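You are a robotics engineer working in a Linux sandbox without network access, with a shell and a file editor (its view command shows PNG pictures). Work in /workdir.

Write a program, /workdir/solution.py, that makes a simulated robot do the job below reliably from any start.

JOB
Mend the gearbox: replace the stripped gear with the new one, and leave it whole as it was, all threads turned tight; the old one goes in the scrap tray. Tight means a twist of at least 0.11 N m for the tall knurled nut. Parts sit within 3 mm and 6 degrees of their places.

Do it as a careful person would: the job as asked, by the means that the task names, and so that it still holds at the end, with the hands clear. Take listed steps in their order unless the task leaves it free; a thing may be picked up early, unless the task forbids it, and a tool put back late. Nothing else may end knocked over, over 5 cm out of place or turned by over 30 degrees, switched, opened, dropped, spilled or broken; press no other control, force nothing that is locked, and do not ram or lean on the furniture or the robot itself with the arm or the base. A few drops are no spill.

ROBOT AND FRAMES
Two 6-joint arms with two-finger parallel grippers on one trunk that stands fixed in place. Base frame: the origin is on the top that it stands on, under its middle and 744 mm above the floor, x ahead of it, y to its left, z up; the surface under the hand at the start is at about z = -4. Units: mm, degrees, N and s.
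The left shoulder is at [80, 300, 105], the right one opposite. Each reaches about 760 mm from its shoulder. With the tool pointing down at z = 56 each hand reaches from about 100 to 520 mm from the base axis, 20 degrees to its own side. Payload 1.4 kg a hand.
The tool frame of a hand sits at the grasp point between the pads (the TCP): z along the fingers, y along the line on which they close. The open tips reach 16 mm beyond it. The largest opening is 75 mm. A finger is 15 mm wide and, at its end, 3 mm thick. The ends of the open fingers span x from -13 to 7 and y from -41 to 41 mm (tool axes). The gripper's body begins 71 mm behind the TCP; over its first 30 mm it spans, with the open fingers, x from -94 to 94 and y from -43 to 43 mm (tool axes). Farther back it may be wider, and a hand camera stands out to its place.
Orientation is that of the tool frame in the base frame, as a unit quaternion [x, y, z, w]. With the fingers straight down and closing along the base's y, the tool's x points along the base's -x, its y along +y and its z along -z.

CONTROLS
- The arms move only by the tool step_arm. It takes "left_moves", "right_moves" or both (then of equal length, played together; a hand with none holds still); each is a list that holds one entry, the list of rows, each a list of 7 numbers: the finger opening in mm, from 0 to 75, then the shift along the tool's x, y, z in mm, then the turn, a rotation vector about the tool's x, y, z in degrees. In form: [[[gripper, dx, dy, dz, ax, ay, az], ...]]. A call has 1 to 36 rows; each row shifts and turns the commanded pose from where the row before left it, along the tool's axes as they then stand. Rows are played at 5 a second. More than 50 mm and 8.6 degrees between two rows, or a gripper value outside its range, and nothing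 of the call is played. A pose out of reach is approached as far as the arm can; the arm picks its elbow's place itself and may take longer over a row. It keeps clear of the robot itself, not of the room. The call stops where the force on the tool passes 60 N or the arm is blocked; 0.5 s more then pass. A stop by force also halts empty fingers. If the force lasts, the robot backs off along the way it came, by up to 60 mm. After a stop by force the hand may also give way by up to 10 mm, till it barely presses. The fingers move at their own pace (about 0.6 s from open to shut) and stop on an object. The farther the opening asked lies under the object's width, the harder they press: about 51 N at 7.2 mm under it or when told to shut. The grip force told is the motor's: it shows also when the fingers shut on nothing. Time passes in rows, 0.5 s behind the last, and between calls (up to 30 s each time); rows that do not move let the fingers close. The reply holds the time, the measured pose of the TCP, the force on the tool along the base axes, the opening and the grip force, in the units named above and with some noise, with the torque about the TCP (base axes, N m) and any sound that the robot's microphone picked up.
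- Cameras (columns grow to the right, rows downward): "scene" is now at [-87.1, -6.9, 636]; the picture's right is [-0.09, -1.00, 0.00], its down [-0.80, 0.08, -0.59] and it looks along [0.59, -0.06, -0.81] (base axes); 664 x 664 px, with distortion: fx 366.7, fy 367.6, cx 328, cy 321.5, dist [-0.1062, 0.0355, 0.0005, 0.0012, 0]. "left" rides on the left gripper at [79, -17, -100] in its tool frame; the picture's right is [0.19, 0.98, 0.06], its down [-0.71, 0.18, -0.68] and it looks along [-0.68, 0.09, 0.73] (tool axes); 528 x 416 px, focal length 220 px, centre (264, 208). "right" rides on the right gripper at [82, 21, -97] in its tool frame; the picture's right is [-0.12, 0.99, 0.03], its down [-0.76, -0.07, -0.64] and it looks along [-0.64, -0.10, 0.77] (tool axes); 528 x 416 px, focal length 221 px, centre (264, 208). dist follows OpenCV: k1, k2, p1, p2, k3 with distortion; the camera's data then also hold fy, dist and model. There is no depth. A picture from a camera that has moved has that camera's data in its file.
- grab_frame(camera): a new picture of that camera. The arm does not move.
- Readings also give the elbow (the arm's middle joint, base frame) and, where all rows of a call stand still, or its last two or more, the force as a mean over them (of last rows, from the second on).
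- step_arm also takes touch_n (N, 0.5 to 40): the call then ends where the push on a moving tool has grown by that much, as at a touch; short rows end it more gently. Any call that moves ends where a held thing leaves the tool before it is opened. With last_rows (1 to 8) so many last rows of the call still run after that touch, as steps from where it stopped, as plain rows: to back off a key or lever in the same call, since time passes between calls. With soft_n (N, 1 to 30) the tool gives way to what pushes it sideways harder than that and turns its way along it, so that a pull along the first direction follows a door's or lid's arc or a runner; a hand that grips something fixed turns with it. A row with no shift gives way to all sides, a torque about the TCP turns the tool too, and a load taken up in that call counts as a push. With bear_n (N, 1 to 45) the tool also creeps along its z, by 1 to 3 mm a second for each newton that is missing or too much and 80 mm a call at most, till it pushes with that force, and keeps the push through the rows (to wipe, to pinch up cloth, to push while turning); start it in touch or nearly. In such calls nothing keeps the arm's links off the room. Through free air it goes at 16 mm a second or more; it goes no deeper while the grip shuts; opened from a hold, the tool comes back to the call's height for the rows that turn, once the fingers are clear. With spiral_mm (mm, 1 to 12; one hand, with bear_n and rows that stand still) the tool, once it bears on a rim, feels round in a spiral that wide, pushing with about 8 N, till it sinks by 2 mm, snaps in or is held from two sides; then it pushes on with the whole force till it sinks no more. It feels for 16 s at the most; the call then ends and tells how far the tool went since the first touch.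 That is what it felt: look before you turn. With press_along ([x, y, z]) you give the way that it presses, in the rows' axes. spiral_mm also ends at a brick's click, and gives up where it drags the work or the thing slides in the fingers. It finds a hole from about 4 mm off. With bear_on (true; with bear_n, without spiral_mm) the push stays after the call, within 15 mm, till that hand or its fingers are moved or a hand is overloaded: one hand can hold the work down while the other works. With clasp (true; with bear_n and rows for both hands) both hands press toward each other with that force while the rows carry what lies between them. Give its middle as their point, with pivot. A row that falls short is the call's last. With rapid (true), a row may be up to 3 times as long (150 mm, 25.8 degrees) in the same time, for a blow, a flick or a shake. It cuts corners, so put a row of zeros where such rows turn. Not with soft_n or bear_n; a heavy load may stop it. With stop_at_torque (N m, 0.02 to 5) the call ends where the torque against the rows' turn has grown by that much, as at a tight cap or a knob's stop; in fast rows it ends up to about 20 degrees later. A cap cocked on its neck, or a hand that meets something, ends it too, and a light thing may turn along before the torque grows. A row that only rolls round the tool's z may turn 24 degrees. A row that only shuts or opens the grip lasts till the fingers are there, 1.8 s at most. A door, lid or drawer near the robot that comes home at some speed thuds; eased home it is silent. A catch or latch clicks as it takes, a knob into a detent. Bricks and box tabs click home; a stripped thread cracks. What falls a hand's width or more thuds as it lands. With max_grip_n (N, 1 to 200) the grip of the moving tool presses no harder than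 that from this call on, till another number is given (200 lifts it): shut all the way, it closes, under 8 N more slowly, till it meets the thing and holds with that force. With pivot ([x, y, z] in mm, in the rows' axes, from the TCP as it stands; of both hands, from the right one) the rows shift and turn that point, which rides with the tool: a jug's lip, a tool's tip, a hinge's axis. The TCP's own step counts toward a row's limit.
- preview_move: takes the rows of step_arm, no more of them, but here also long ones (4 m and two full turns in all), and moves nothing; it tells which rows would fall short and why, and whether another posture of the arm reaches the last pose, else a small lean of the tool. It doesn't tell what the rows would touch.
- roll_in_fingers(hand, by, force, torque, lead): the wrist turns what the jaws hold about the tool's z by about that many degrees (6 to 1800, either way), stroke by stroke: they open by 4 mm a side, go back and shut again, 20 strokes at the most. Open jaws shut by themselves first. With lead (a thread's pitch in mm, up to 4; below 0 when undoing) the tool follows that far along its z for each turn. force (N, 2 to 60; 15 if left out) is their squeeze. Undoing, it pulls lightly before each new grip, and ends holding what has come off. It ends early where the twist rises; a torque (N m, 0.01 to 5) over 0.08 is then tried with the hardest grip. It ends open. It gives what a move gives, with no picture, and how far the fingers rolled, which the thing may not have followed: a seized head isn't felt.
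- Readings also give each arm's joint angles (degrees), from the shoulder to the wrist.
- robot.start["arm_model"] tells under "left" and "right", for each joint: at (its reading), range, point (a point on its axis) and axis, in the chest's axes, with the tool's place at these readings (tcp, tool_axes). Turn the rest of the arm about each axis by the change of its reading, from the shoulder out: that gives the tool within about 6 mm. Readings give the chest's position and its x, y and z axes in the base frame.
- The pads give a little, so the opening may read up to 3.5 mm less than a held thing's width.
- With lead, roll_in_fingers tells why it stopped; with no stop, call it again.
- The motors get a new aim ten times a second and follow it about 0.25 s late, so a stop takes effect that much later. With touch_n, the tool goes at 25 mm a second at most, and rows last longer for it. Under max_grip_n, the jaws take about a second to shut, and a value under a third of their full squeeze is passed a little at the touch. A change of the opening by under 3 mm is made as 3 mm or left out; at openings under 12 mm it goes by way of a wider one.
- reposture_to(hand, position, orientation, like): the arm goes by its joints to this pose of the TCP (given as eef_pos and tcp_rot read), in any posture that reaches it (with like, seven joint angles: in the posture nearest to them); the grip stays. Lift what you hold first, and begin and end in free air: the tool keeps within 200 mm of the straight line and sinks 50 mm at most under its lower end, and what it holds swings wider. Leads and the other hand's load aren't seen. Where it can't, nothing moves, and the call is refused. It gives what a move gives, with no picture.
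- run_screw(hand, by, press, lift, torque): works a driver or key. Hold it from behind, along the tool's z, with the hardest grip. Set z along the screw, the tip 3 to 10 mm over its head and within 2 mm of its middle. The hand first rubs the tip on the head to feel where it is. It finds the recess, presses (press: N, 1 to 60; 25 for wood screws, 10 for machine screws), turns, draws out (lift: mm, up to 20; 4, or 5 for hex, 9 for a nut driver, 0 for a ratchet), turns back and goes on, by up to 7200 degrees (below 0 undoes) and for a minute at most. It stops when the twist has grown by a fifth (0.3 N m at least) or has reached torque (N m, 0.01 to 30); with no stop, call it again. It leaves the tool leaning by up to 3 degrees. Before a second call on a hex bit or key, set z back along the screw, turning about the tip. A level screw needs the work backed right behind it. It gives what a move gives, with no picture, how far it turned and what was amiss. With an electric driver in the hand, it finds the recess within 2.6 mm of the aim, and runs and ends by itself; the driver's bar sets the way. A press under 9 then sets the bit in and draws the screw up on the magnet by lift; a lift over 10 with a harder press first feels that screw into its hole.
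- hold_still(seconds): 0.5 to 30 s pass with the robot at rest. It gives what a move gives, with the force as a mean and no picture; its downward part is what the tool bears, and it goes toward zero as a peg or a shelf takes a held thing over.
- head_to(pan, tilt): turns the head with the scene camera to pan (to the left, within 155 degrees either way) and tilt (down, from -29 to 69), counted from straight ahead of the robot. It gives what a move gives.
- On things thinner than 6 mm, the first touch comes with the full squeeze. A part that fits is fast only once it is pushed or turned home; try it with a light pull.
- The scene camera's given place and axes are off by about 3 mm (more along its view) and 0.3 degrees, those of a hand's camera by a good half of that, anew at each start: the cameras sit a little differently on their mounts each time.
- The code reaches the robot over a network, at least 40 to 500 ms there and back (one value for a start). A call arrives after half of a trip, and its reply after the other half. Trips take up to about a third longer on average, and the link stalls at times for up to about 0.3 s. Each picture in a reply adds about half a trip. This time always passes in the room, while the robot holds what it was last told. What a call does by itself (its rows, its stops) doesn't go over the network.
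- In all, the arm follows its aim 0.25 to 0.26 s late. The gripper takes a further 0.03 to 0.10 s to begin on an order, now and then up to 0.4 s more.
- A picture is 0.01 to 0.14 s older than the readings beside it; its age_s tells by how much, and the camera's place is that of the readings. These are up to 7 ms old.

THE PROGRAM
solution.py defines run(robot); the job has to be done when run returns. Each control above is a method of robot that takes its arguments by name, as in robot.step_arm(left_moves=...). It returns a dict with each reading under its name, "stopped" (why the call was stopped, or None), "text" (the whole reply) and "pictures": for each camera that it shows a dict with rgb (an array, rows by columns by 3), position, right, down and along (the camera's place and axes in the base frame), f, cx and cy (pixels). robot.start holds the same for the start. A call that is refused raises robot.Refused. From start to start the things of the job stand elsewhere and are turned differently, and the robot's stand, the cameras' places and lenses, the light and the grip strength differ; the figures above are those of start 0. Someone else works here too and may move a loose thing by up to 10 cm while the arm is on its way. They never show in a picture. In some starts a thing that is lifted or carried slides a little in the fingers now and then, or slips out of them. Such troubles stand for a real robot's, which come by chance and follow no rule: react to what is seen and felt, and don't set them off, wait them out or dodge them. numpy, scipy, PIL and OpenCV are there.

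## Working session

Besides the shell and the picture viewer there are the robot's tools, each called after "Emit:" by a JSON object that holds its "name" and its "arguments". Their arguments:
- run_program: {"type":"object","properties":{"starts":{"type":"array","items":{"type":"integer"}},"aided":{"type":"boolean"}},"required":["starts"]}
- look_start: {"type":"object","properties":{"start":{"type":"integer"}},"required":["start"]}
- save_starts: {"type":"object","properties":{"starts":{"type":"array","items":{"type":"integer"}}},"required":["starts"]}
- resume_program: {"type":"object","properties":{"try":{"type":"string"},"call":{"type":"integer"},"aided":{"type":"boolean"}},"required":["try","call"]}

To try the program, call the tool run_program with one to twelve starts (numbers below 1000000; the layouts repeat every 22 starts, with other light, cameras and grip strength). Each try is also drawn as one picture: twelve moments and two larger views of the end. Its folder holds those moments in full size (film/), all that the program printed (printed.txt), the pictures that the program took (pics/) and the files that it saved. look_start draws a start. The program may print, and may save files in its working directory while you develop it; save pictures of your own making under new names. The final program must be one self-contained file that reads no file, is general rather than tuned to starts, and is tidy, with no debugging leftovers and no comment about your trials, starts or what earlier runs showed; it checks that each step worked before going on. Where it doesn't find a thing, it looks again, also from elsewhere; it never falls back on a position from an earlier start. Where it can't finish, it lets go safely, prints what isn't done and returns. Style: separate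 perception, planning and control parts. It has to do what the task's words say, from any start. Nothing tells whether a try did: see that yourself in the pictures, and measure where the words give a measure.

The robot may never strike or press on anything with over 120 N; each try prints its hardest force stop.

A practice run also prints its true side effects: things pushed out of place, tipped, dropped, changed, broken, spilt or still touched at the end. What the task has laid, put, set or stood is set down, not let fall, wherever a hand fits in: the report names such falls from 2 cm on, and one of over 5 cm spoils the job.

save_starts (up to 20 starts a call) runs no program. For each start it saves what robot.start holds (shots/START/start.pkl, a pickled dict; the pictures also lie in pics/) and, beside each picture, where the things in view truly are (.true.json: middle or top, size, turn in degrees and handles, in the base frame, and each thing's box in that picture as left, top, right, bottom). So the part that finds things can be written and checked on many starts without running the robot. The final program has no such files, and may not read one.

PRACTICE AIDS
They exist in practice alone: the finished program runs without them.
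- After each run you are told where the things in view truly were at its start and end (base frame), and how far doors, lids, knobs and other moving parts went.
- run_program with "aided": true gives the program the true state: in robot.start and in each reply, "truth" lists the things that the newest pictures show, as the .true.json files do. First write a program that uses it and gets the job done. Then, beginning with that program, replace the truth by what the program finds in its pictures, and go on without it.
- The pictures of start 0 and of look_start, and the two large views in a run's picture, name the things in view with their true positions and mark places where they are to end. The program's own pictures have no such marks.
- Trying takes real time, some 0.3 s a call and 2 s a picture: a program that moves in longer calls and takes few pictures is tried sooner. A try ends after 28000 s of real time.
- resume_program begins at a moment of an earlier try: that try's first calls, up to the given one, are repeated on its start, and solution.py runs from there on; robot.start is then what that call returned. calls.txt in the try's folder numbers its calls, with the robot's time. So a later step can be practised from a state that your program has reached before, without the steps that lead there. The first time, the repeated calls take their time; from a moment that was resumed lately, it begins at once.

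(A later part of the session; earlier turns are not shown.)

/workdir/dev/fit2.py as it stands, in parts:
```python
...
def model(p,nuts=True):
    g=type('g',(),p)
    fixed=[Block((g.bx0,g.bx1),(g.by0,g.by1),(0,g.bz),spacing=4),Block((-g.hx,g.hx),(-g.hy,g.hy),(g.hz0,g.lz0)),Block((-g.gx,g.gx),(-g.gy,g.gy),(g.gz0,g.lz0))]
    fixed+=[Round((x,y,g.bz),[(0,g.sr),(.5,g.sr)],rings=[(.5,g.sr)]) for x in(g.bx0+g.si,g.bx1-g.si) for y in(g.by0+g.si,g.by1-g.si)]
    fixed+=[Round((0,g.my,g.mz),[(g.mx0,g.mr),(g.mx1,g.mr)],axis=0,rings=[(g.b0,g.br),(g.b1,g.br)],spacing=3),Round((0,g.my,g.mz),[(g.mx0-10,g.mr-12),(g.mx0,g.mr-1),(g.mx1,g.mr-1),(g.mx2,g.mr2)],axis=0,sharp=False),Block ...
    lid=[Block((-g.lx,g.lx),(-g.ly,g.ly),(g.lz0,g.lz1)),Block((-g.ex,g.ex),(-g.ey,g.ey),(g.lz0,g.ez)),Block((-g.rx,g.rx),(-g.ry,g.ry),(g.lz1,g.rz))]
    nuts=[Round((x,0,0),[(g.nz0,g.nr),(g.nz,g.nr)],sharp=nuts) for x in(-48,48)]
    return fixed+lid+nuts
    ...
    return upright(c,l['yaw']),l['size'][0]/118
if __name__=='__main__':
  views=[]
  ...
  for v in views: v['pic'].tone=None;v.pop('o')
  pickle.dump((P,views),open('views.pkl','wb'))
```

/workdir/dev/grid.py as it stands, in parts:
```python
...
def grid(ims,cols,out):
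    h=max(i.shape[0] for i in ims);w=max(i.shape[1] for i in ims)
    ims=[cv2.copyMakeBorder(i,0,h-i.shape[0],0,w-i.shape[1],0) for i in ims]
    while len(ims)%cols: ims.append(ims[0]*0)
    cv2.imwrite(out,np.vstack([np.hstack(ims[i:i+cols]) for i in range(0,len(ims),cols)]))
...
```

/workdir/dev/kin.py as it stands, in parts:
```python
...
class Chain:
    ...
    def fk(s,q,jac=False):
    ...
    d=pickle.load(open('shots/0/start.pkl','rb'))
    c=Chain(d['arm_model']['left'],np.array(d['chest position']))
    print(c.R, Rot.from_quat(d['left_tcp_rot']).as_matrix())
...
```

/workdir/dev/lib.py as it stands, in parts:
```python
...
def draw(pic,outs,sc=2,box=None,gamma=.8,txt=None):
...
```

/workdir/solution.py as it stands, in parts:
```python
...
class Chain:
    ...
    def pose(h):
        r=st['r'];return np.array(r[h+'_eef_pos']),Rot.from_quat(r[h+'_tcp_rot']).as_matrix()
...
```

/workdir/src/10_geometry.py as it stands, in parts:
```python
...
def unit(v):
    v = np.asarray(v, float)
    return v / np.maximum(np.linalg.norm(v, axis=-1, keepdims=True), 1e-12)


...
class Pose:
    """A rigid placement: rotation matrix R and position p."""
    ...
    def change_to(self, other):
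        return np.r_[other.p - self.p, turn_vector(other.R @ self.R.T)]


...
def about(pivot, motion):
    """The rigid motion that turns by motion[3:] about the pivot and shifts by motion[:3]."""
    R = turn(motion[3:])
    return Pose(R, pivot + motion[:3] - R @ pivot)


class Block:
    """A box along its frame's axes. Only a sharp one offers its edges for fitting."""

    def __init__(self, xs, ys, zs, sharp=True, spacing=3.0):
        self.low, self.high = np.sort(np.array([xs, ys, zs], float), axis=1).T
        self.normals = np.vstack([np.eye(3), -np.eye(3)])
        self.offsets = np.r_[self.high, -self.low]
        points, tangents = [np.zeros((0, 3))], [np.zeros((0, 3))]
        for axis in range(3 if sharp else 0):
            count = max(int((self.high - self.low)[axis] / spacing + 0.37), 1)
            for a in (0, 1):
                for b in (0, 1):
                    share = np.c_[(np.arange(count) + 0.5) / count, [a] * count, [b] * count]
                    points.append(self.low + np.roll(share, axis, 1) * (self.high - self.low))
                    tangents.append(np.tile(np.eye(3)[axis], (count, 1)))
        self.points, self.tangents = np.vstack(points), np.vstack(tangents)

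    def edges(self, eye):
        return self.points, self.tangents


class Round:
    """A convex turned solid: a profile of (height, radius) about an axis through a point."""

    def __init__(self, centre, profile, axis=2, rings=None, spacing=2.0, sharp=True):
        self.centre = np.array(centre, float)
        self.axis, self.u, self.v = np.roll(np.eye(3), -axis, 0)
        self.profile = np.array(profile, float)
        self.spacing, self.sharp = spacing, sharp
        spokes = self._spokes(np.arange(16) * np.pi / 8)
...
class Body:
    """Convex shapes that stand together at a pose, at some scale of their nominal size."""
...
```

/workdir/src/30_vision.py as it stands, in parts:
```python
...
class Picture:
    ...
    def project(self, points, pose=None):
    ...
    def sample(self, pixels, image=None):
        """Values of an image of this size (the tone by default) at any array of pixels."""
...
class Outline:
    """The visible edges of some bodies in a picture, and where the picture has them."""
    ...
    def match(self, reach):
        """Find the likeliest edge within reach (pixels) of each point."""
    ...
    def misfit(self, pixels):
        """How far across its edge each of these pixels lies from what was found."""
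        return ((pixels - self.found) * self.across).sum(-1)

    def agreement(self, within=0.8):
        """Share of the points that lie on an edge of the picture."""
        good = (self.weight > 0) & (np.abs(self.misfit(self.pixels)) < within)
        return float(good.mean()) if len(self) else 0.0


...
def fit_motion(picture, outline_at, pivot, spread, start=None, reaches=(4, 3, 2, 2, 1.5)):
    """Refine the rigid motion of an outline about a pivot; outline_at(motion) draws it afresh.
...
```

```bash
cd /workdir/dev; cat > fitkin.py <<'E'
from fit2 import *
from kin import Chain
P,views=pickle.load(open('views.pkl','rb'))
def feats(v):
    st=v['start'];ch=Chain(st['arm_model'][v['arm']],np.array(st['chest position']))
    q=np.array(v['last'][v['arm']+'_joint angles'])[ch.k]
    p,R,J,Pj=ch.fk(q,True)
    J=J.copy();J[:3]*=np.pi/180
    A=J[3:].T
    coms=[(1,(Pj[1]+Pj[2])/2,1.4),(2,(Pj[2]+Pj[3])/2,1.0),(3,(Pj[3]+Pj[4])/2,.46),(4,(Pj[4]+Pj[5])/2,.4),(5,Pj[5]+R[:,2]*30,.7)]
    tau=np.array([sum(np.cross(c-Pj[j],[0,0,-9.81e-3*m])@A[j] for l,c,m in coms if l>=j) for j in range(6)])
    return q,J,tau,Pose(R,p)
def skew(v):return np.cross(np.eye(3),v)
def design(v,kinds):
    q,J,tau,F=feats(v);T=v['T'];B={}
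    B['off']=(J,[3]*6)
    B['mount']=(np.block([[T.R,np.zeros((3,3))],[np.zeros((3,3)),T.R]]),[1.5]*3+[.3]*3)
    B['G']=(np.block([[np.eye(3),-skew(T.p-v['G'].p)],[np.zeros((3,3)),np.eye(3)]]),[.4,.4,1.5,.01,.01,.3])
    B['base']=(B['G'][0],[5,5,5,1,1,1])
    B['s']=(np.r_[(v['pic'].pose.p-v['G'].p)/100,0,0,0][:,None],[.5])
    B['grav']=((J*tau)[:,1:5],[1]*4)
    B['gain']=(J*(q-[0,15,90,70,90,0])/100,[3]*6)
    B['tool']=(B['mount'][0],[5,5,5,3,3,3])
    return np.hstack([B[k][0] for k in kinds]),np.concatenate([B[k][1] for k in kinds])
for kinds in(['off','mount','G','s'],['off','mount','G','s','grav'],['off','mount','G','s','grav','gain'],['off','mount','G','s','grav','gain','base','tool']):
  print(kinds);tot=[]
  for st in(0,22,2,4,5,13):
    for arm in('left','right'):
        V=[v for v in views if v['st']==st and v['arm']==arm]
        y=np.array([v['T'].change_to(v['pic'].pose@v['M'].inv) for v in V])
        D=[design(v,kinds) for v in V];A=np.vstack([d[0] for d in D]);sd=D[0][1]
        w=np.tile(1/np.array([.3]*3+[.15]*3),len(V))
        x=np.linalg.solve((A.T*w**2)@A+np.diag(1/sd**2),(A.T*w**2)@y.ravel())
        r=y-(A@x).reshape(-1,6);tot.append(r)
        if len(kinds)==5:print(st,arm[0],r.std(0),'off',x[:6].round(1),'m',x[6:12].round(1),'G',x[12:15].round(1),x[18:])
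  print(np.vstack(tot).std(0))
print(np.array([v['T'].change_to(feats(v)[3]) for v in views]).std(0))
E
python3 fitkin.py
```

```text
['off', 'mount', 'G', 's']
[1.25 0.93 1.49 0.43 0.65 0.22]
['off', 'mount', 'G', 's', 'grav']
0 l [0.65 0.98 0.85 0.94 0.29 0.17] off [ 2.7 -2.1 -2.5 -3.1  4.1 -1.4] m [-1.2  2.6  0.5 -0.1  0.  -0. ] G [-5.7  0.2 -0.7] [1.48 0.2  0.5  0.01 1.32]
0 r [4.   2.41 4.97 0.77 2.36 0.48] off [ 0.1  0.5 15.   2.1  2.3  2.5] m [ 2.8  0.  -2.8 -0.9 -0.7 -0. ] G [  3.1   2.2 -13.3] [-0.64 -0.28 -2.27  1.63 -1.18]
22 l [0.54 0.66 0.71 0.41 0.27 0.16] off [ 2.9 -1.9 -3.3 -2.9  4.2 -1.1] m [-1.7 -1.5 -1.5 -0.1 -0.   0. ] G [-5.6  0.6 -0.4] [ 0.93  0.2   0.6  -0.14  0.84]
22 r [1.96 1.3  2.23 0.42 1.02 0.3 ] off [-0.8  0.6  5.7  3.   1.4  1.8] m [ 2.5  2.3 -1.  -0.6 -0.2 -0.1] G [ 2.2  0.9 -3.4] [-1.44 -0.14 -0.84  0.84 -0.1 ]
2 l [0.8  0.67 0.67 0.32 0.24 0.22] off [-2.2  1.1 -0.4  3.7  0.2 -4.4] m [1.6 0.1 0.1 0.  0.1 0. ] G [ 3.2 -2.1 -1.6] [-0.44 -0.01  0.12  0.8  -0.1 ]
2 r [0.53 0.58 0.5  0.2  0.29 0.17] off [-2.3 -0.8  1.5  1.7 -4.4  0.5] m [ 0.3  2.9 -1.1  0.  -0.3 -0.1] G [ 0.4 -0.8 -1.6] [-0.04  0.12 -0.1   0.32  1.48]
4 l [1.2  0.63 0.61 0.21 0.3  0.17] off [ 0.  -0.8 -1.8 -0.2  0.3  1.4] m [ 1.5  1.9  0.3  0.  -0.1 -0.1] G [-1.7  0.2 -2.9] [-0.34  0.08  0.27 -0.01  0.8 ]
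4 r [0.58 0.54 0.49 0.27 0.26 0.19] off [-1.  -0.2  0.2  1.9 -0.1 -0.3] m [ 2.6  1.4  1.1  0.2  0.  -0.1] G [1.3 0.6 1.5] [-0.24  0.03  0.13  0.18  1.33]
5 l [0.49 0.54 0.61 0.22 0.2  0.16] off [-0.3 -0.6  1.2 -0.8 -1.1  0.1] m [-2.1  1.1  2.  -0.  -0.  -0. ] G [-0.4  0.3 -1.7] [ 0.95  0.02 -0.07  0.4   0.14]
5 r [0.73 0.62 0.63 0.19 0.12 0.17] off [ 1.  -0.7  1.5 -2.   1.4  1.3] m [ 1.3  2.1  1.8  0.  -0.1 -0. ] G [-0.9 -0.2 -0.3] [ 0.64  0.11 -0.17  0.17 -0.26]
13 l [0.76 0.64 0.47 0.29 0.21 0.16] off [-0.3 -1.2  1.1 -1.3 -1.2 -1.7] m [-0.4 -1.1 -0.2  0.  -0.1  0.1] G [-1.6 -0.3 -0.2] [ 0.66  0.09 -0.01  0.42  1.11]
13 r [0.53 0.62 0.49 0.22 0.15 0.14] off [ 0.1  0.2  2.4 -0.   1.6 -3.4] m [ 2.4  0.7 -0.3  0.  -0.  -0.1] G [ 1.   0.8 -1. ] [ 0.2  -0.06 -0.31  1.09  0.95]
[1.24 0.9  1.39 0.45 0.64 0.22]
['off', 'mount', 'G', 's', 'grav', 'gain']
[1.18 0.79 1.21 0.44 0.63 0.29]
['off', 'mount', 'G', 's', 'grav', 'gain', 'base', 'tool']
[1.   0.79 1.06 0.36 0.59 0.22]
[0.21 0.22 0.25 0.06 0.06 0.06]
```

```bash
cd /workdir/dev; cat > fitkin2.py <<'E'
exec(open('fitkin.py').read().split("for kinds in")[0])
if not os.path.exists('cov.pkl'):
  out=[]
  for v in views:
    pic=v['pic'];res=[]
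    for mode in (0,1,2):
        f=pic.rgb.astype(np.float32)
        pic.tone=[np.sqrt(f+8)*20,f,f**1.5/15][mode]
        Tt=pic.pose@v['M'].inv;b=Body(model(P,*v['kw']),v['G'],v['s']);sc=[x.at(pic.pose@x.pose) for x in v['screens']]
        m,o,c=fit_motion(pic,lambda m:Outline(pic,[b.at(m@b.pose)],sc),Tt.p,np.diag([7,7,7,3,3,3.]),reaches=(1.5,1.5,1.2))
        mf=o.misfit(o.pixels)[o.weight>0]
        res.append((about(Tt.p,m).inv@Tt,c,np.median(np.abs(mf))))
    pic.tone=None;out.append(res)
  pickle.dump(out,open('cov.pkl','wb'))
out=pickle.load(open('cov.pkl','rb'))
print([np.mean([o[m][2] for o in out]) for m in range(3)],np.median([np.sqrt(np.diag(o[0][1])) for o in out],0))
from scipy.linalg import block_diag
from scipy.optimize import minimize
def data(mode):
  D=[]
  for st in(0,22,2,4,5,13):
    for arm in('left','right'):
        ix=[i for i,v in enumerate(views) if v['st']==st and v['arm']==arm];V=[views[i] for i in ix]
        y=np.array([views[i]['T'].change_to(out[i][mode][0]) for i in ix]);B={}
        # linearise about the mean offsets
        F=[feats(v) for v in V];off=np.median([np.linalg.solve(f[1],yy) for f,yy in zip(F,y)],0)
        ch=Chain(V[0]['start']['arm_model'][arm],np.array(V[0]['start']['chest position']))
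        y=[]
        for i,f in zip(ix,F):
            p,R=ch.fk(f[0]+off);y.append((Pose(R,p)@f[3].inv@views[i]['T']).change_to(out[i][mode][0]))
        y=np.array(y);Q=np.array([f[0] for f in F]);dq=np.sign(np.diff(np.vstack([Q[:1],Q]),axis=0))
        keep=np.abs(y-np.median(y,0))[:,3:].max(1)<2.2
        for k in('off','mount','G','s','grav','gain','base'):B[k]=np.vstack([design(v,[k])[0] for v,kk in zip(V,keep) if kk])
        B['lash']=np.vstack([f[1]*d for f,d,kk in zip(F,dq,keep) if kk]);B['gl']=np.vstack([f[1]*np.tanh(f[2]/.05) for f,kk in zip(F,keep) if kk])
        D.append((y[keep].ravel(),B,[f[1] for f,kk in zip(F,keep) if kk],[out[i][mode][1] for i,kk in zip(ix,keep) if kk]))
  return D
names='off mp mr Gz s grav gain basep baser lash gl j1 j2 j3 j4 j5 j6 meas'.split()
x0=np.log([2,1.5,.2,1,.5,.3,.5,1,.2,.1,.1,.05,.05,.05,.1,.1,.1,1])
def nll(x,D,show=False):
    h=dict(zip(names,np.exp(x)));t=0
    sd=dict(off=[h['off']]*6,mount=[h['mp']]*3+[h['mr']]*3,G=[.4,.4,h['Gz'],0,0,.3],s=[h['s']],grav=np.array([.3,.3,1,1])*h['grav'],gain=[h['gain']]*6,base=[h['basep']]*3+[h['baser']]*3,lash=[h['lash']]*6,gl=[h['gl']]*6)
    js=np.array([h['j%d'%i] for i in range(1,7)])
    for y,B,Js,C in D:
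        A=np.hstack([B[k]*sd[k] for k in sd])
        S=A@A.T+block_diag(*[(J*js**2)@J.T+c*h['meas']**2+np.diag([.05]*3+[.04]*3)**2 for J,c in zip(Js,C)])
        L=np.linalg.cholesky(S);a=np.linalg.solve(S,y);t+=y@a/2+np.log(np.diag(L)).sum()
        if show: print(len(y)//6,{k:np.round(np.square(sd[k])*(B[k].T@a),2).tolist() for k in show})
    return t
for mode in(0,1,2):
    D=data(mode);r=minimize(nll,x0,args=(D,),method='L-BFGS-B',options=dict(maxiter=25));print(mode,r.fun,sum(len(d[0]) for d in D),dict(zip(names,np.exp(r.x).round(2).tolist())))
nll(r.x,D,['s','lash','grav'])
E
time python3 fitkin2.py
```

```text
[np.float64(0.17322499916904932), np.float64(0.16861106305824292), np.float64(0.17311492059053035)] [0.26 0.28 0.3  0.13 0.12 0.09]
0 -537.1302180017826 1350 {'off': 1.51, 'mp': 1.42, 'mr': 0.08, 'Gz': 0.91, 's': 0.64, 'grav': 0.21, 'gain': 0.04, 'basep': 8.51, 'baser': 0.01, 'lash': 0.06, 'gl': 0.08, 'j1': 0.06, 'j2': 0.05, 'j3': 0.03, 'j4': 0.03, 'j5': 0.04, 'j6': 0.01, 'meas': 1.27}
1 -520.378695551926 1350 {'off': 1.5, 'mp': 1.43, 'mr': 0.09, 'Gz': 0.94, 's': 0.66, 'grav': 0.21, 'gain': 0.04, 'basep': 8.42, 'baser': 0.01, 'lash': 0.06, 'gl': 0.08, 'j1': 0.06, 'j2': 0.04, 'j3': 0.03, 'j4': 0.03, 'j5': 0.04, 'j6': 0.02, 'meas': 1.29}
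2 -482.01928661274843 1350 {'off': 1.48, 'mp': 1.44, 'mr': 0.09, 'Gz': 0.94, 's': 0.68, 'grav': 0.21, 'gain': 0.04, 'basep': 8.28, 'baser': 0.01, 'lash': 0.06, 'gl': 0.08, 'j1': 0.06, 'j2': 0.03, 'j3': 0.03, 'j4': 0.03, 'j5': 0.04, 'j6': 0.02, 'meas': 1.33}
25 {'s': [0.89], 'lash': [-0.1, 0.02, -0.0, -0.01, -0.01, -0.02], 'grav': [0.04, 0.01, 0.19, 0.06]}
11 {'s': [0.48], 'lash': [-0.07, 0.02, 0.02, -0.03, -0.03, -0.02], 'grav': [-0.01, 0.01, 0.16, 0.05]}
26 {'s': [0.76], 'lash': [-0.12, -0.01, -0.0, -0.01, -0.02, -0.03], 'grav': [0.04, 0.0, 0.16, -0.01]}
11 {'s': [0.53], 'lash': [-0.08, 0.02, 0.01, -0.02, -0.03, -0.02], 'grav': [-0.01, 0.03, 0.24, 0.03]}
26 {'s': [0.41], 'lash': [-0.16, -0.08, -0.02, -0.07, -0.01, -0.05], 'grav': [0.09, 0.02, 0.31, 0.1]}
12 {'s': [0.04], 'lash': [-0.13, -0.03, -0.02, -0.01, -0.04, -0.01], 'grav': [0.06, 0.0, 0.2, 0.05]}
26 {'s': [0.13], 'lash': [-0.1, -0.01, 0.01, -0.0, -0.01, -0.03], 'grav': [0.03, 0.01, 0.23, 0.09]}
12 {'s': [0.31], 'lash': [-0.12, -0.02, -0.0, -0.01, -0.01, -0.01], 'grav': [0.03, 0.02, 0.09, 0.07]}
26 {'s': [1.09], 'lash': [-0.11, -0.01, -0.02, -0.02, -0.04, -0.04], 'grav': [0.02, 0.02, 0.16, -0.05]}
12 {'s': [0.73], 'lash': [-0.13, 0.01, 0.01, -0.03, 0.0, -0.02], 'grav': [0.02, -0.02, -0.01, 0.01]}
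26 {'s': [0.73], 'lash': [-0.1, 0.02, 0.01, -0.02, -0.02, -0.01], 'grav': [0.03, 0.05, 0.27, 0.13]}
12 {'s': [0.6], 'lash': [-0.12, 0.01, -0.01, -0.02, -0.06, 0.01], 'grav': [0.0, 0.04, 0.44, 0.07]}
real	0m34.148s
user	0m46.497s
sys	0m1.343s
```

```bash
cd /workdir/dev; cat > t.py <<'E'
from fit2 import *
P,views=pickle.load(open('views.pkl','rb'))
ims=[];ims2=[]
for st,arm in((0,'left'),(13,'right'),(5,'right')):
  for w in(75,30,0):
    V=[v for v in views if v['st']==st and v['arm']==arm and abs(v['last'][arm+'_width']-w)<3]
    v=V[0];pic=v['pic'];print(st,arm,[x['last'][arm+'_width'] for x in V][:3],v['M'].p)
    pic.rgb=np.mean([x['pic'].rgb for x in V],0).astype(np.uint8)
    c=pic.project(np.zeros(3),v['M']).astype(int)
    im=draw(pic,[],2,(c[0]-130,c[1]-60,c[0]+130,c[1]+110),gamma=.55)
    ww=v['last'][arm+'_width']
    for p in([0,0,0],[0,ww/2,16],[0,-ww/2,16],[0,ww/2,0],[0,-ww/2,0]):
        q=(pic.project(np.array(p),v['M'])-c+[130.5,60.5])*2;cv2.circle(im,tuple(q.astype(int)),2,(0,0,255),-1)
    ims.append(im)
    if w==75:
      for s in(-1,1):
        xs,zs=np.meshgrid(np.arange(-26,26,.2),np.arange(-70,25,.2))
        im=pic.sample(pic.project(np.stack([xs,xs*0+s*ww/2,zs],-1),v['M']),pic.rgb)[...,::-1]
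        im=(255*(im/255.)**.55).astype(np.uint8).copy()
        for x in range(-20,21,10):
            for z in range(-60,21,10): cv2.circle(im,((x+26)*5,(z+70)*5),1+(x==z==0),(0,0,255),-1)
        ims2.append(im)
grid(ims+[np.hstack(ims2[i:i+2]) for i in(0,2,4)],3,'a.png')
im=np.vstack([np.hstack(ims[:3]),np.hstack(ims[3:6]),np.hstack(ims2)]);cv2.imwrite('a.png',im)
E
python3 t.py
```

```text
0 left [75.0, 75.0, 75.0] [  78.22  -17.37 -100.37]
0 left [30.0, 30.0, 29.5] [  78.36  -18.14 -100.02]
0 left [0.0, 0.0, 0.0] [ 78.97 -17.58 -99.7 ]
13 right [75.0, 75.0, 75.0] [ 79.58  13.77 -96.42]
13 right [30.0, 30.0] [ 79.67  14.46 -96.25]
13 right [0.0] [ 79.67  13.59 -96.04]
5 right [75.1, 75.1, 75.1] [ 81.05  15.26 -97.34]
5 right [29.9, 29.9] [ 80.73  15.33 -97.51]
5 right [0.0] [ 81.07  15.2  -97.42]
```

View /workdir/dev/a.png

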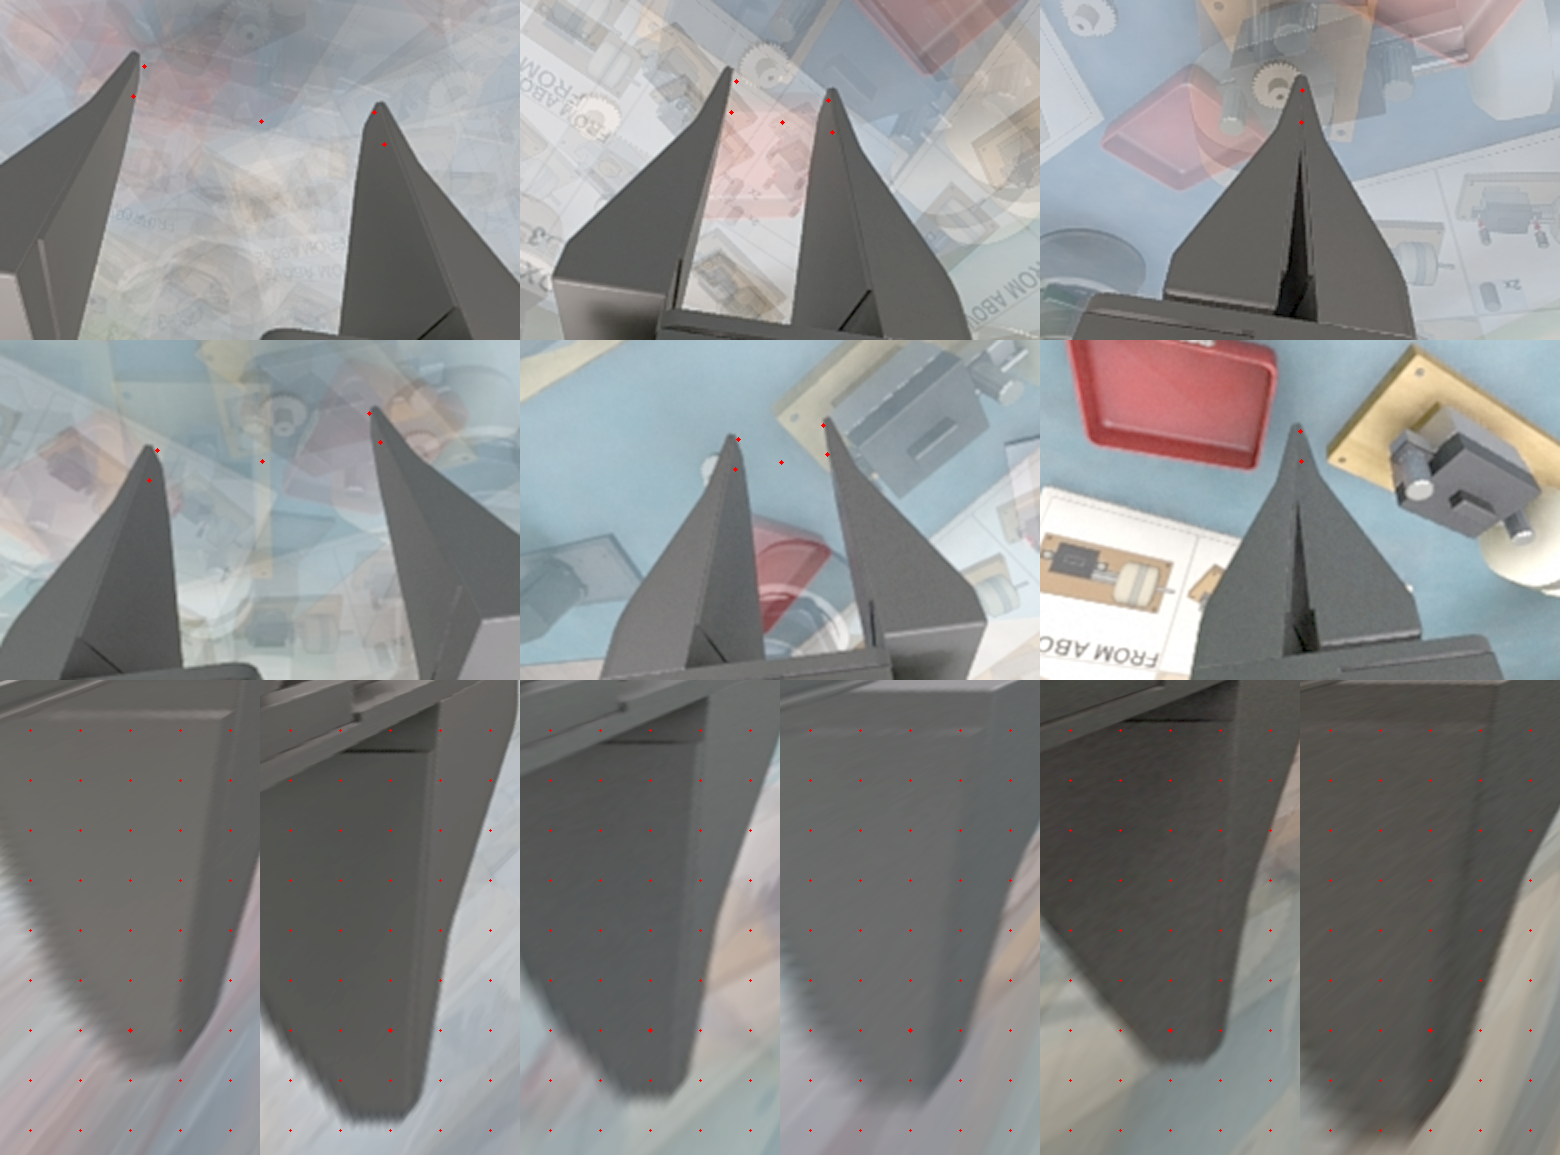

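```bash
cd /workdir; python3 - <<'E'
s=open('src/10_geometry.py').read()
a=s.index('class Block:');b=s.index('class Round:')
s=s[:a]+'''class Block:
    """A box along its frame's axes, or one that tapers to other xs, ys at its upper z.

    Only a sharp shape offers its edges for fitting; the others just hide what is behind them."""

    def __init__(self, xs, ys, zs, upper=None, sharp=True, spacing=3.0):
        spans = np.sort(np.array([(xs, ys), upper or (xs, ys)], float))
        corners = np.array([[[(spans[k, 0, i], spans[k, 1, j], zs[k]) for k in (0, 1)]
                             for j in (0, 1)] for i in (0, 1)])
        normals, offsets = [], []
        points, tangents = [np.zeros((0, 3))], [np.zeros((0, 3))]
        for axis in range(3):
            faces = np.moveaxis(corners, axis, 0).reshape(2, 4, 3)
            for sign, face in zip((-1, 1), faces):
                normal = unit(np.cross(face[1] - face[0], face[2] - face[0]))
                normals.append(normal * np.sign(normal[axis]) * sign)
                offsets.append(normals[-1] @ face[0])
            for a, b in zip(*faces) if sharp else ():
                count = max(int(np.linalg.norm(b - a) / spacing + 0.37), 1)
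                points.append(a + (np.arange(count)[:, None] + 0.5) / count * (b - a))
                tangents.append(np.tile(unit(b - a), (count, 1)))
        self.normals, self.offsets = np.array(normals), np.array(offsets)
        self.points, self.tangents = np.vstack(points), np.vstack(tangents)

    def edges(self, eye):
        return self.points, self.tangents


'''+s[b:]
open('src/10_geometry.py','w').write(s)
E
cd dev; cat > fitfing.py <<'E'
exec(open('fitkin2.py').read().split("for mode in(0,1,2):\n    D")[0])
import io,contextlib,ast
b=io.StringIO()
with contextlib.redirect_stdout(b): nll(np.log([2,1.5,.15,1,.6,.2,.04,8,.01,.06,.08,.06,.05,.03,.03,.04,.02,1.3]),data(0),['mount'])
mounts=[np.array(ast.literal_eval(l.split(' ',1)[1])['mount']) for l in b.getvalue().splitlines()]
keys=[(st,a) for st in(0,22,2,4,5,13) for a in('left','right')]
F0=dict(z2=16,a2=-6,b2=4,t2=2,z1=-12,a1=-17,b1=9,t1=9,a0=-30,b0=12,t0=26)
def fing(p,w):
    g=type('g',(),p);S=[]
    for s in(-1,1):
        y=lambda t:(s*w/2,s*(w/2+t))
        S+=[Block((g.a1,g.b1),y(g.t1),(g.z1,g.z2),((g.a2,g.b2),y(g.t2)),spacing=1.5),Block((g.a0,g.b0),y(g.t0),(-40,g.z1),((g.a1,g.b1),y(g.t1)),spacing=1.5)]
    return S
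if __name__=='__main__':
  groups=[]
  for k,m in zip(keys,mounts):
    V=[v for v in views if (v['st'],v['arm'])==k]
    M=Pose(Rotation.from_matrix([v['M'].R for v in V]).mean().as_matrix(),np.mean([v['M'].p for v in V],0))
    print(k,np.std([v['M'].p for v in V],0),end=';')
    V=V[:12]
    for v in V:v['pic'].tone=np.sqrt(v['pic'].rgb.astype(np.float32)+8)*20
    groups.append(dict(V=V,M=M,m0=m,m=m.copy()))
  Pf=dict(F0);free=list(F0);n=len(free)
  for reach in(7,6,5,4,4,3,3,2,2,2,1.5,1.5,1.5):
    N=n+6*len(groups);H=np.eye(N)*.05;g=np.zeros(N);ag=[]
    for i,G in enumerate(groups):
        ix=np.r_[np.arange(n),n+6*i+np.arange(6)];pw=1/np.array([.4,.4,1.5,.15,.15,.15])**2
        H[ix[n:],ix[n:]]+=pw;g[ix[n:]]+=pw*(G['m0']-G['m'])
        cam=lambda m:about(np.zeros(3),m)@G['M']
        for v in G['V']:
            pic=v['pic'];pic.pose=cam(G['m']);w=v['last'][v['arm']+'_width']
            o=Outline(pic,[Body(fing(Pf,w))]).match(reach);v['o']=o;ag.append(o.agreement())
            r=o.misfit(o.pixels);J=np.zeros((len(o),n+6))
            for j,k in enumerate(free):J[:,j]=(o.misfit(pic.project(Body(fing({**Pf,k:Pf[k]+1e-5},w)).edges(pic.pose.p)[0][o.index]))-r)*1e5
            for j in range(6):J[:,n+j]=(o.misfit(pic.project(o.points,cam(G['m']+np.eye(6)[j]*1e-3)))-r)*1e3
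            wt=o.weight/(1+(r/(.45*reach))**2)**2*.3
            H[np.ix_(ix,ix)]+=J.T@(wt[:,None]*J);g[ix]-=J.T@(wt*r)
    d=np.linalg.solve(H,g)
    for j,k in enumerate(free):Pf[k]+=d[j]
    for i,G in enumerate(groups):G['m']+=d[n+6*i:n+6*i+6]
  print(np.mean(ag),{k:round(float(x),2) for k,x in Pf.items()})
  for G in groups:print(G['m0'],G['m'])
  grid([draw(v['pic'],[v['o']],3,(180,145,350,260),.55) for G in(groups[0],groups[11],groups[9]) for v in(G['V'][1],G['V'][3],G['V'][4])],3,'a.png')
E
time python3 fitfing.py
```

```text
[np.float64(0.17322499916904932), np.float64(0.16861106305824292), np.float64(0.17311492059053035)] [0.26 0.28 0.3  0.13 0.12 0.09]
(0, 'left') [0.21 0.19 0.17];(0, 'right') [0.14 0.19 0.21];(22, 'left') [0.19 0.18 0.14];(22, 'right') [0.11 0.21 0.17];(2, 'left') [0.16 0.16 0.17];(2, 'right') [0.12 0.18 0.14];(4, 'left') [0.2  0.22 0.13];(4, 'right') [0.16 0.11 0.14];(5, 'left') [0.18 0.16 0.17];(5, 'right') [0.2  0.22 0.13];(13, 'left') [0.14 0.18 0.15];(13, 'right') [0.13 0.22 0.17];0.315102672151038 {'z2': 11.75, 'a2': -5.17, 'b2': 5.87, 't2': 2.67, 'z1': -5.72, 'a1': -20.1, 'b1': 6.15, 't1': 5.61, 'a0': -38.8, 'b0': 11.1, 't0': 26.65}
[ 0.06  1.44 -0.82 -0.   -0.1   0.01] [ 0.49  1.61 -3.66  0.17 -0.12 -0.07]
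[ 0.33  0.95  0.68  0.03 -0.27  0.01] [ 0.16  0.65 -0.15 -0.12 -0.27  0.04]
[-1.02 -2.91 -1.98 -0.07  0.05  0.04] [-1.05 -2.56 -3.47  0.12  0.05 -0.07]
[-0.11  1.84 -0.76 -0.08 -0.05 -0.  ] [-0.14  1.63 -2.75 -0.19 -0.07  0.04]
[ 0.43  0.65 -1.11 -0.08  0.   -0.02] [ 0.9   1.55 -2.85  0.13 -0.01 -0.19]
[ 0.71  2.   -0.91 -0.02 -0.2  -0.01] [ 0.88  1.17 -2.24 -0.24 -0.19  0.04]
[ 1.68  1.74  0.54  0.06 -0.02 -0.01] [ 1.4   2.18 -1.18  0.25 -0.03 -0.09]
[ 1.9   0.37 -1.36  0.08 -0.04  0.01] [ 1.49  0.3  -2.31  0.04 -0.06  0.07]
[-2.06  0.82  1.2  -0.04  0.   -0.  ] [-1.97  0.92 -0.31  0.12 -0.04 -0.09]
[ 1.85  2.64  1.85  0.04  0.05 -0.03] [ 1.61  1.82  0.65 -0.1   0.03  0.09]
[-0.38 -1.4  -0.05  0.08 -0.06  0.02] [-0.3  -0.86 -3.3   0.3  -0.1  -0.07]
[ 1.87  0.54 -0.49 -0.01  0.   -0.  ] [ 1.78  0.03 -2.37 -0.12  0.    0.06]
real	0m44.143s
user	0m43.440s
sys	0m0.267s
```

View /workdir/dev/a.png

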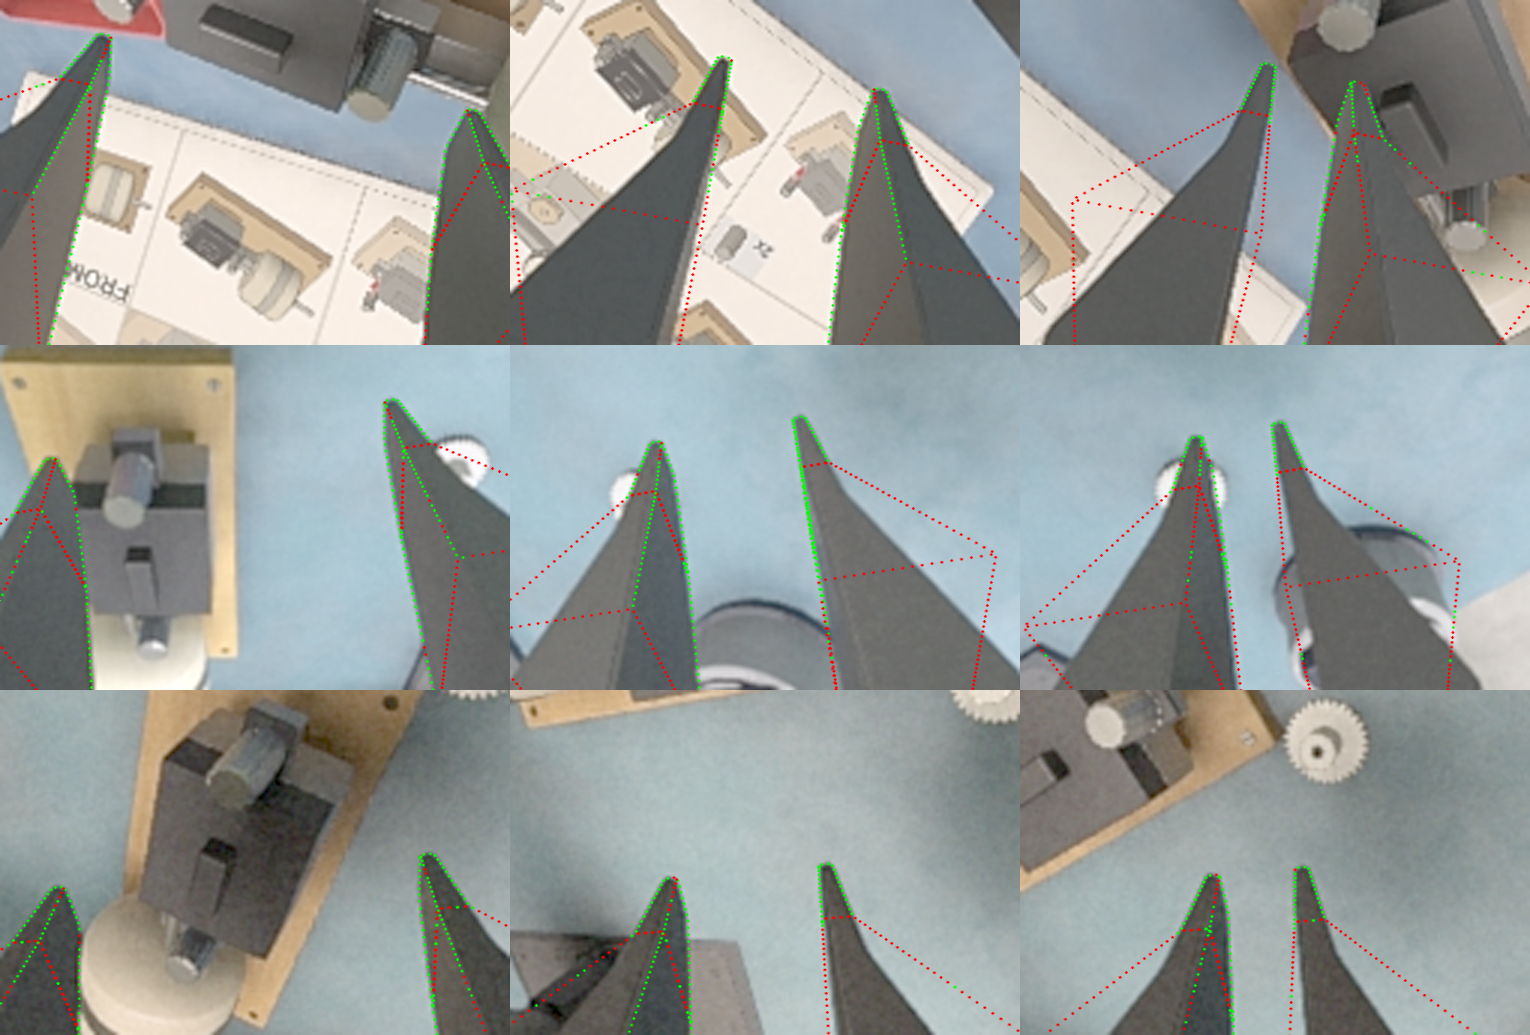

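```bash
cd /workdir/dev; python3 - <<'E'
s=open('fitfing.py').read()
a=s.index('F0=');b=s.index("if __name__")
s=s[:a]+'''F0=dict(a2=-5,b2=5,t2=2.5,a1=-26,b1=7,t1=8,g1=.5,g2=0,A2=0,B2=0,A1=0,B1=0)
def fing(p,w,arm='left'):
    g=type('g',(),p);S=[]
    for s in(-1,1):
        y=lambda a,t:(s*(w/2+a),s*(w/2+t));k=s*(1 if arm=='left' else -1)
        S+=[Block((g.a1+k*g.A1,g.b1+k*g.B1),y(g.g1,g.t1),(-18,14),((g.a2+k*g.A2,g.b2+k*g.B2),y(g.g2,g.t2)),spacing=1.5),Block((-45,14),y(0,30),(-60,-17),((-28,9),y(-.3,9)),sharp=False)]
    return S
'''+s[b:]
s=s.replace("fing(Pf,w)","fing(Pf,w,v['arm'])").replace("1e-5},w)","1e-5},w,v['arm'])")
s=s.replace("for G in(groups[0],groups[11],groups[9])","for G in(groups[0],groups[11])").replace("print(k,np.std([v['M'].p for v in V],0),end=';')","")
s=s.replace("for G in groups:print(G['m0'],G['m'])","print(np.array([np.r_[G['m']-G['m0'],G['m'][:3]] for G in groups]))")
open('fitfing.py','w').write(s)
E
python3 fitfing.py
```

```text
[np.float64(0.17322499916904932), np.float64(0.16861106305824292), np.float64(0.17311492059053035)] [0.26 0.28 0.3  0.13 0.12 0.09]
0.8293142951025246 {'a2': -6.23, 'b2': 5.46, 't2': 2.85, 'a1': -33.28, 'b1': 5.81, 't1': 8.44, 'g1': 0.8, 'g2': 0.05, 'A2': -0.18, 'B2': -0.03, 'A1': -0.31, 'B1': -0.12}
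[[ 0.42 -0.01 -0.78 -0.02 -0.01 -0.01  0.48  1.43 -1.6 ]
 [-0.08 -0.1   0.83  0.02  0.   -0.11  0.25  0.85  1.51]
 [ 0.06  0.02 -0.6   0.04 -0.02 -0.05 -0.96 -2.89 -2.58]
 [-0.07 -0.06  0.09  0.02 -0.   -0.04 -0.18  1.78 -0.67]
 [ 0.49  0.7   0.27  0.03 -0.   -0.07  0.92  1.35 -0.84]
 [ 0.19 -0.61  0.33 -0.02  0.01 -0.03  0.9   1.39 -0.58]
 [-0.29  0.25 -0.13  0.02  0.01 -0.02  1.39  1.99  0.41]
 [-0.49  0.03  1.24  0.06  0.   -0.04  1.41  0.4  -0.12]
 [ 0.01 -0.13  0.34  0.    0.01  0.03 -2.05  0.69  1.54]
 [-0.26 -0.67  0.71  0.   -0.    0.03  1.59  1.97  2.56]
 [ 0.08  0.3  -1.62  0.    0.   -0.01 -0.3  -1.1  -1.67]
 [-0.06 -0.34 -0.06  0.03  0.   -0.02  1.81  0.2  -0.55]]
```

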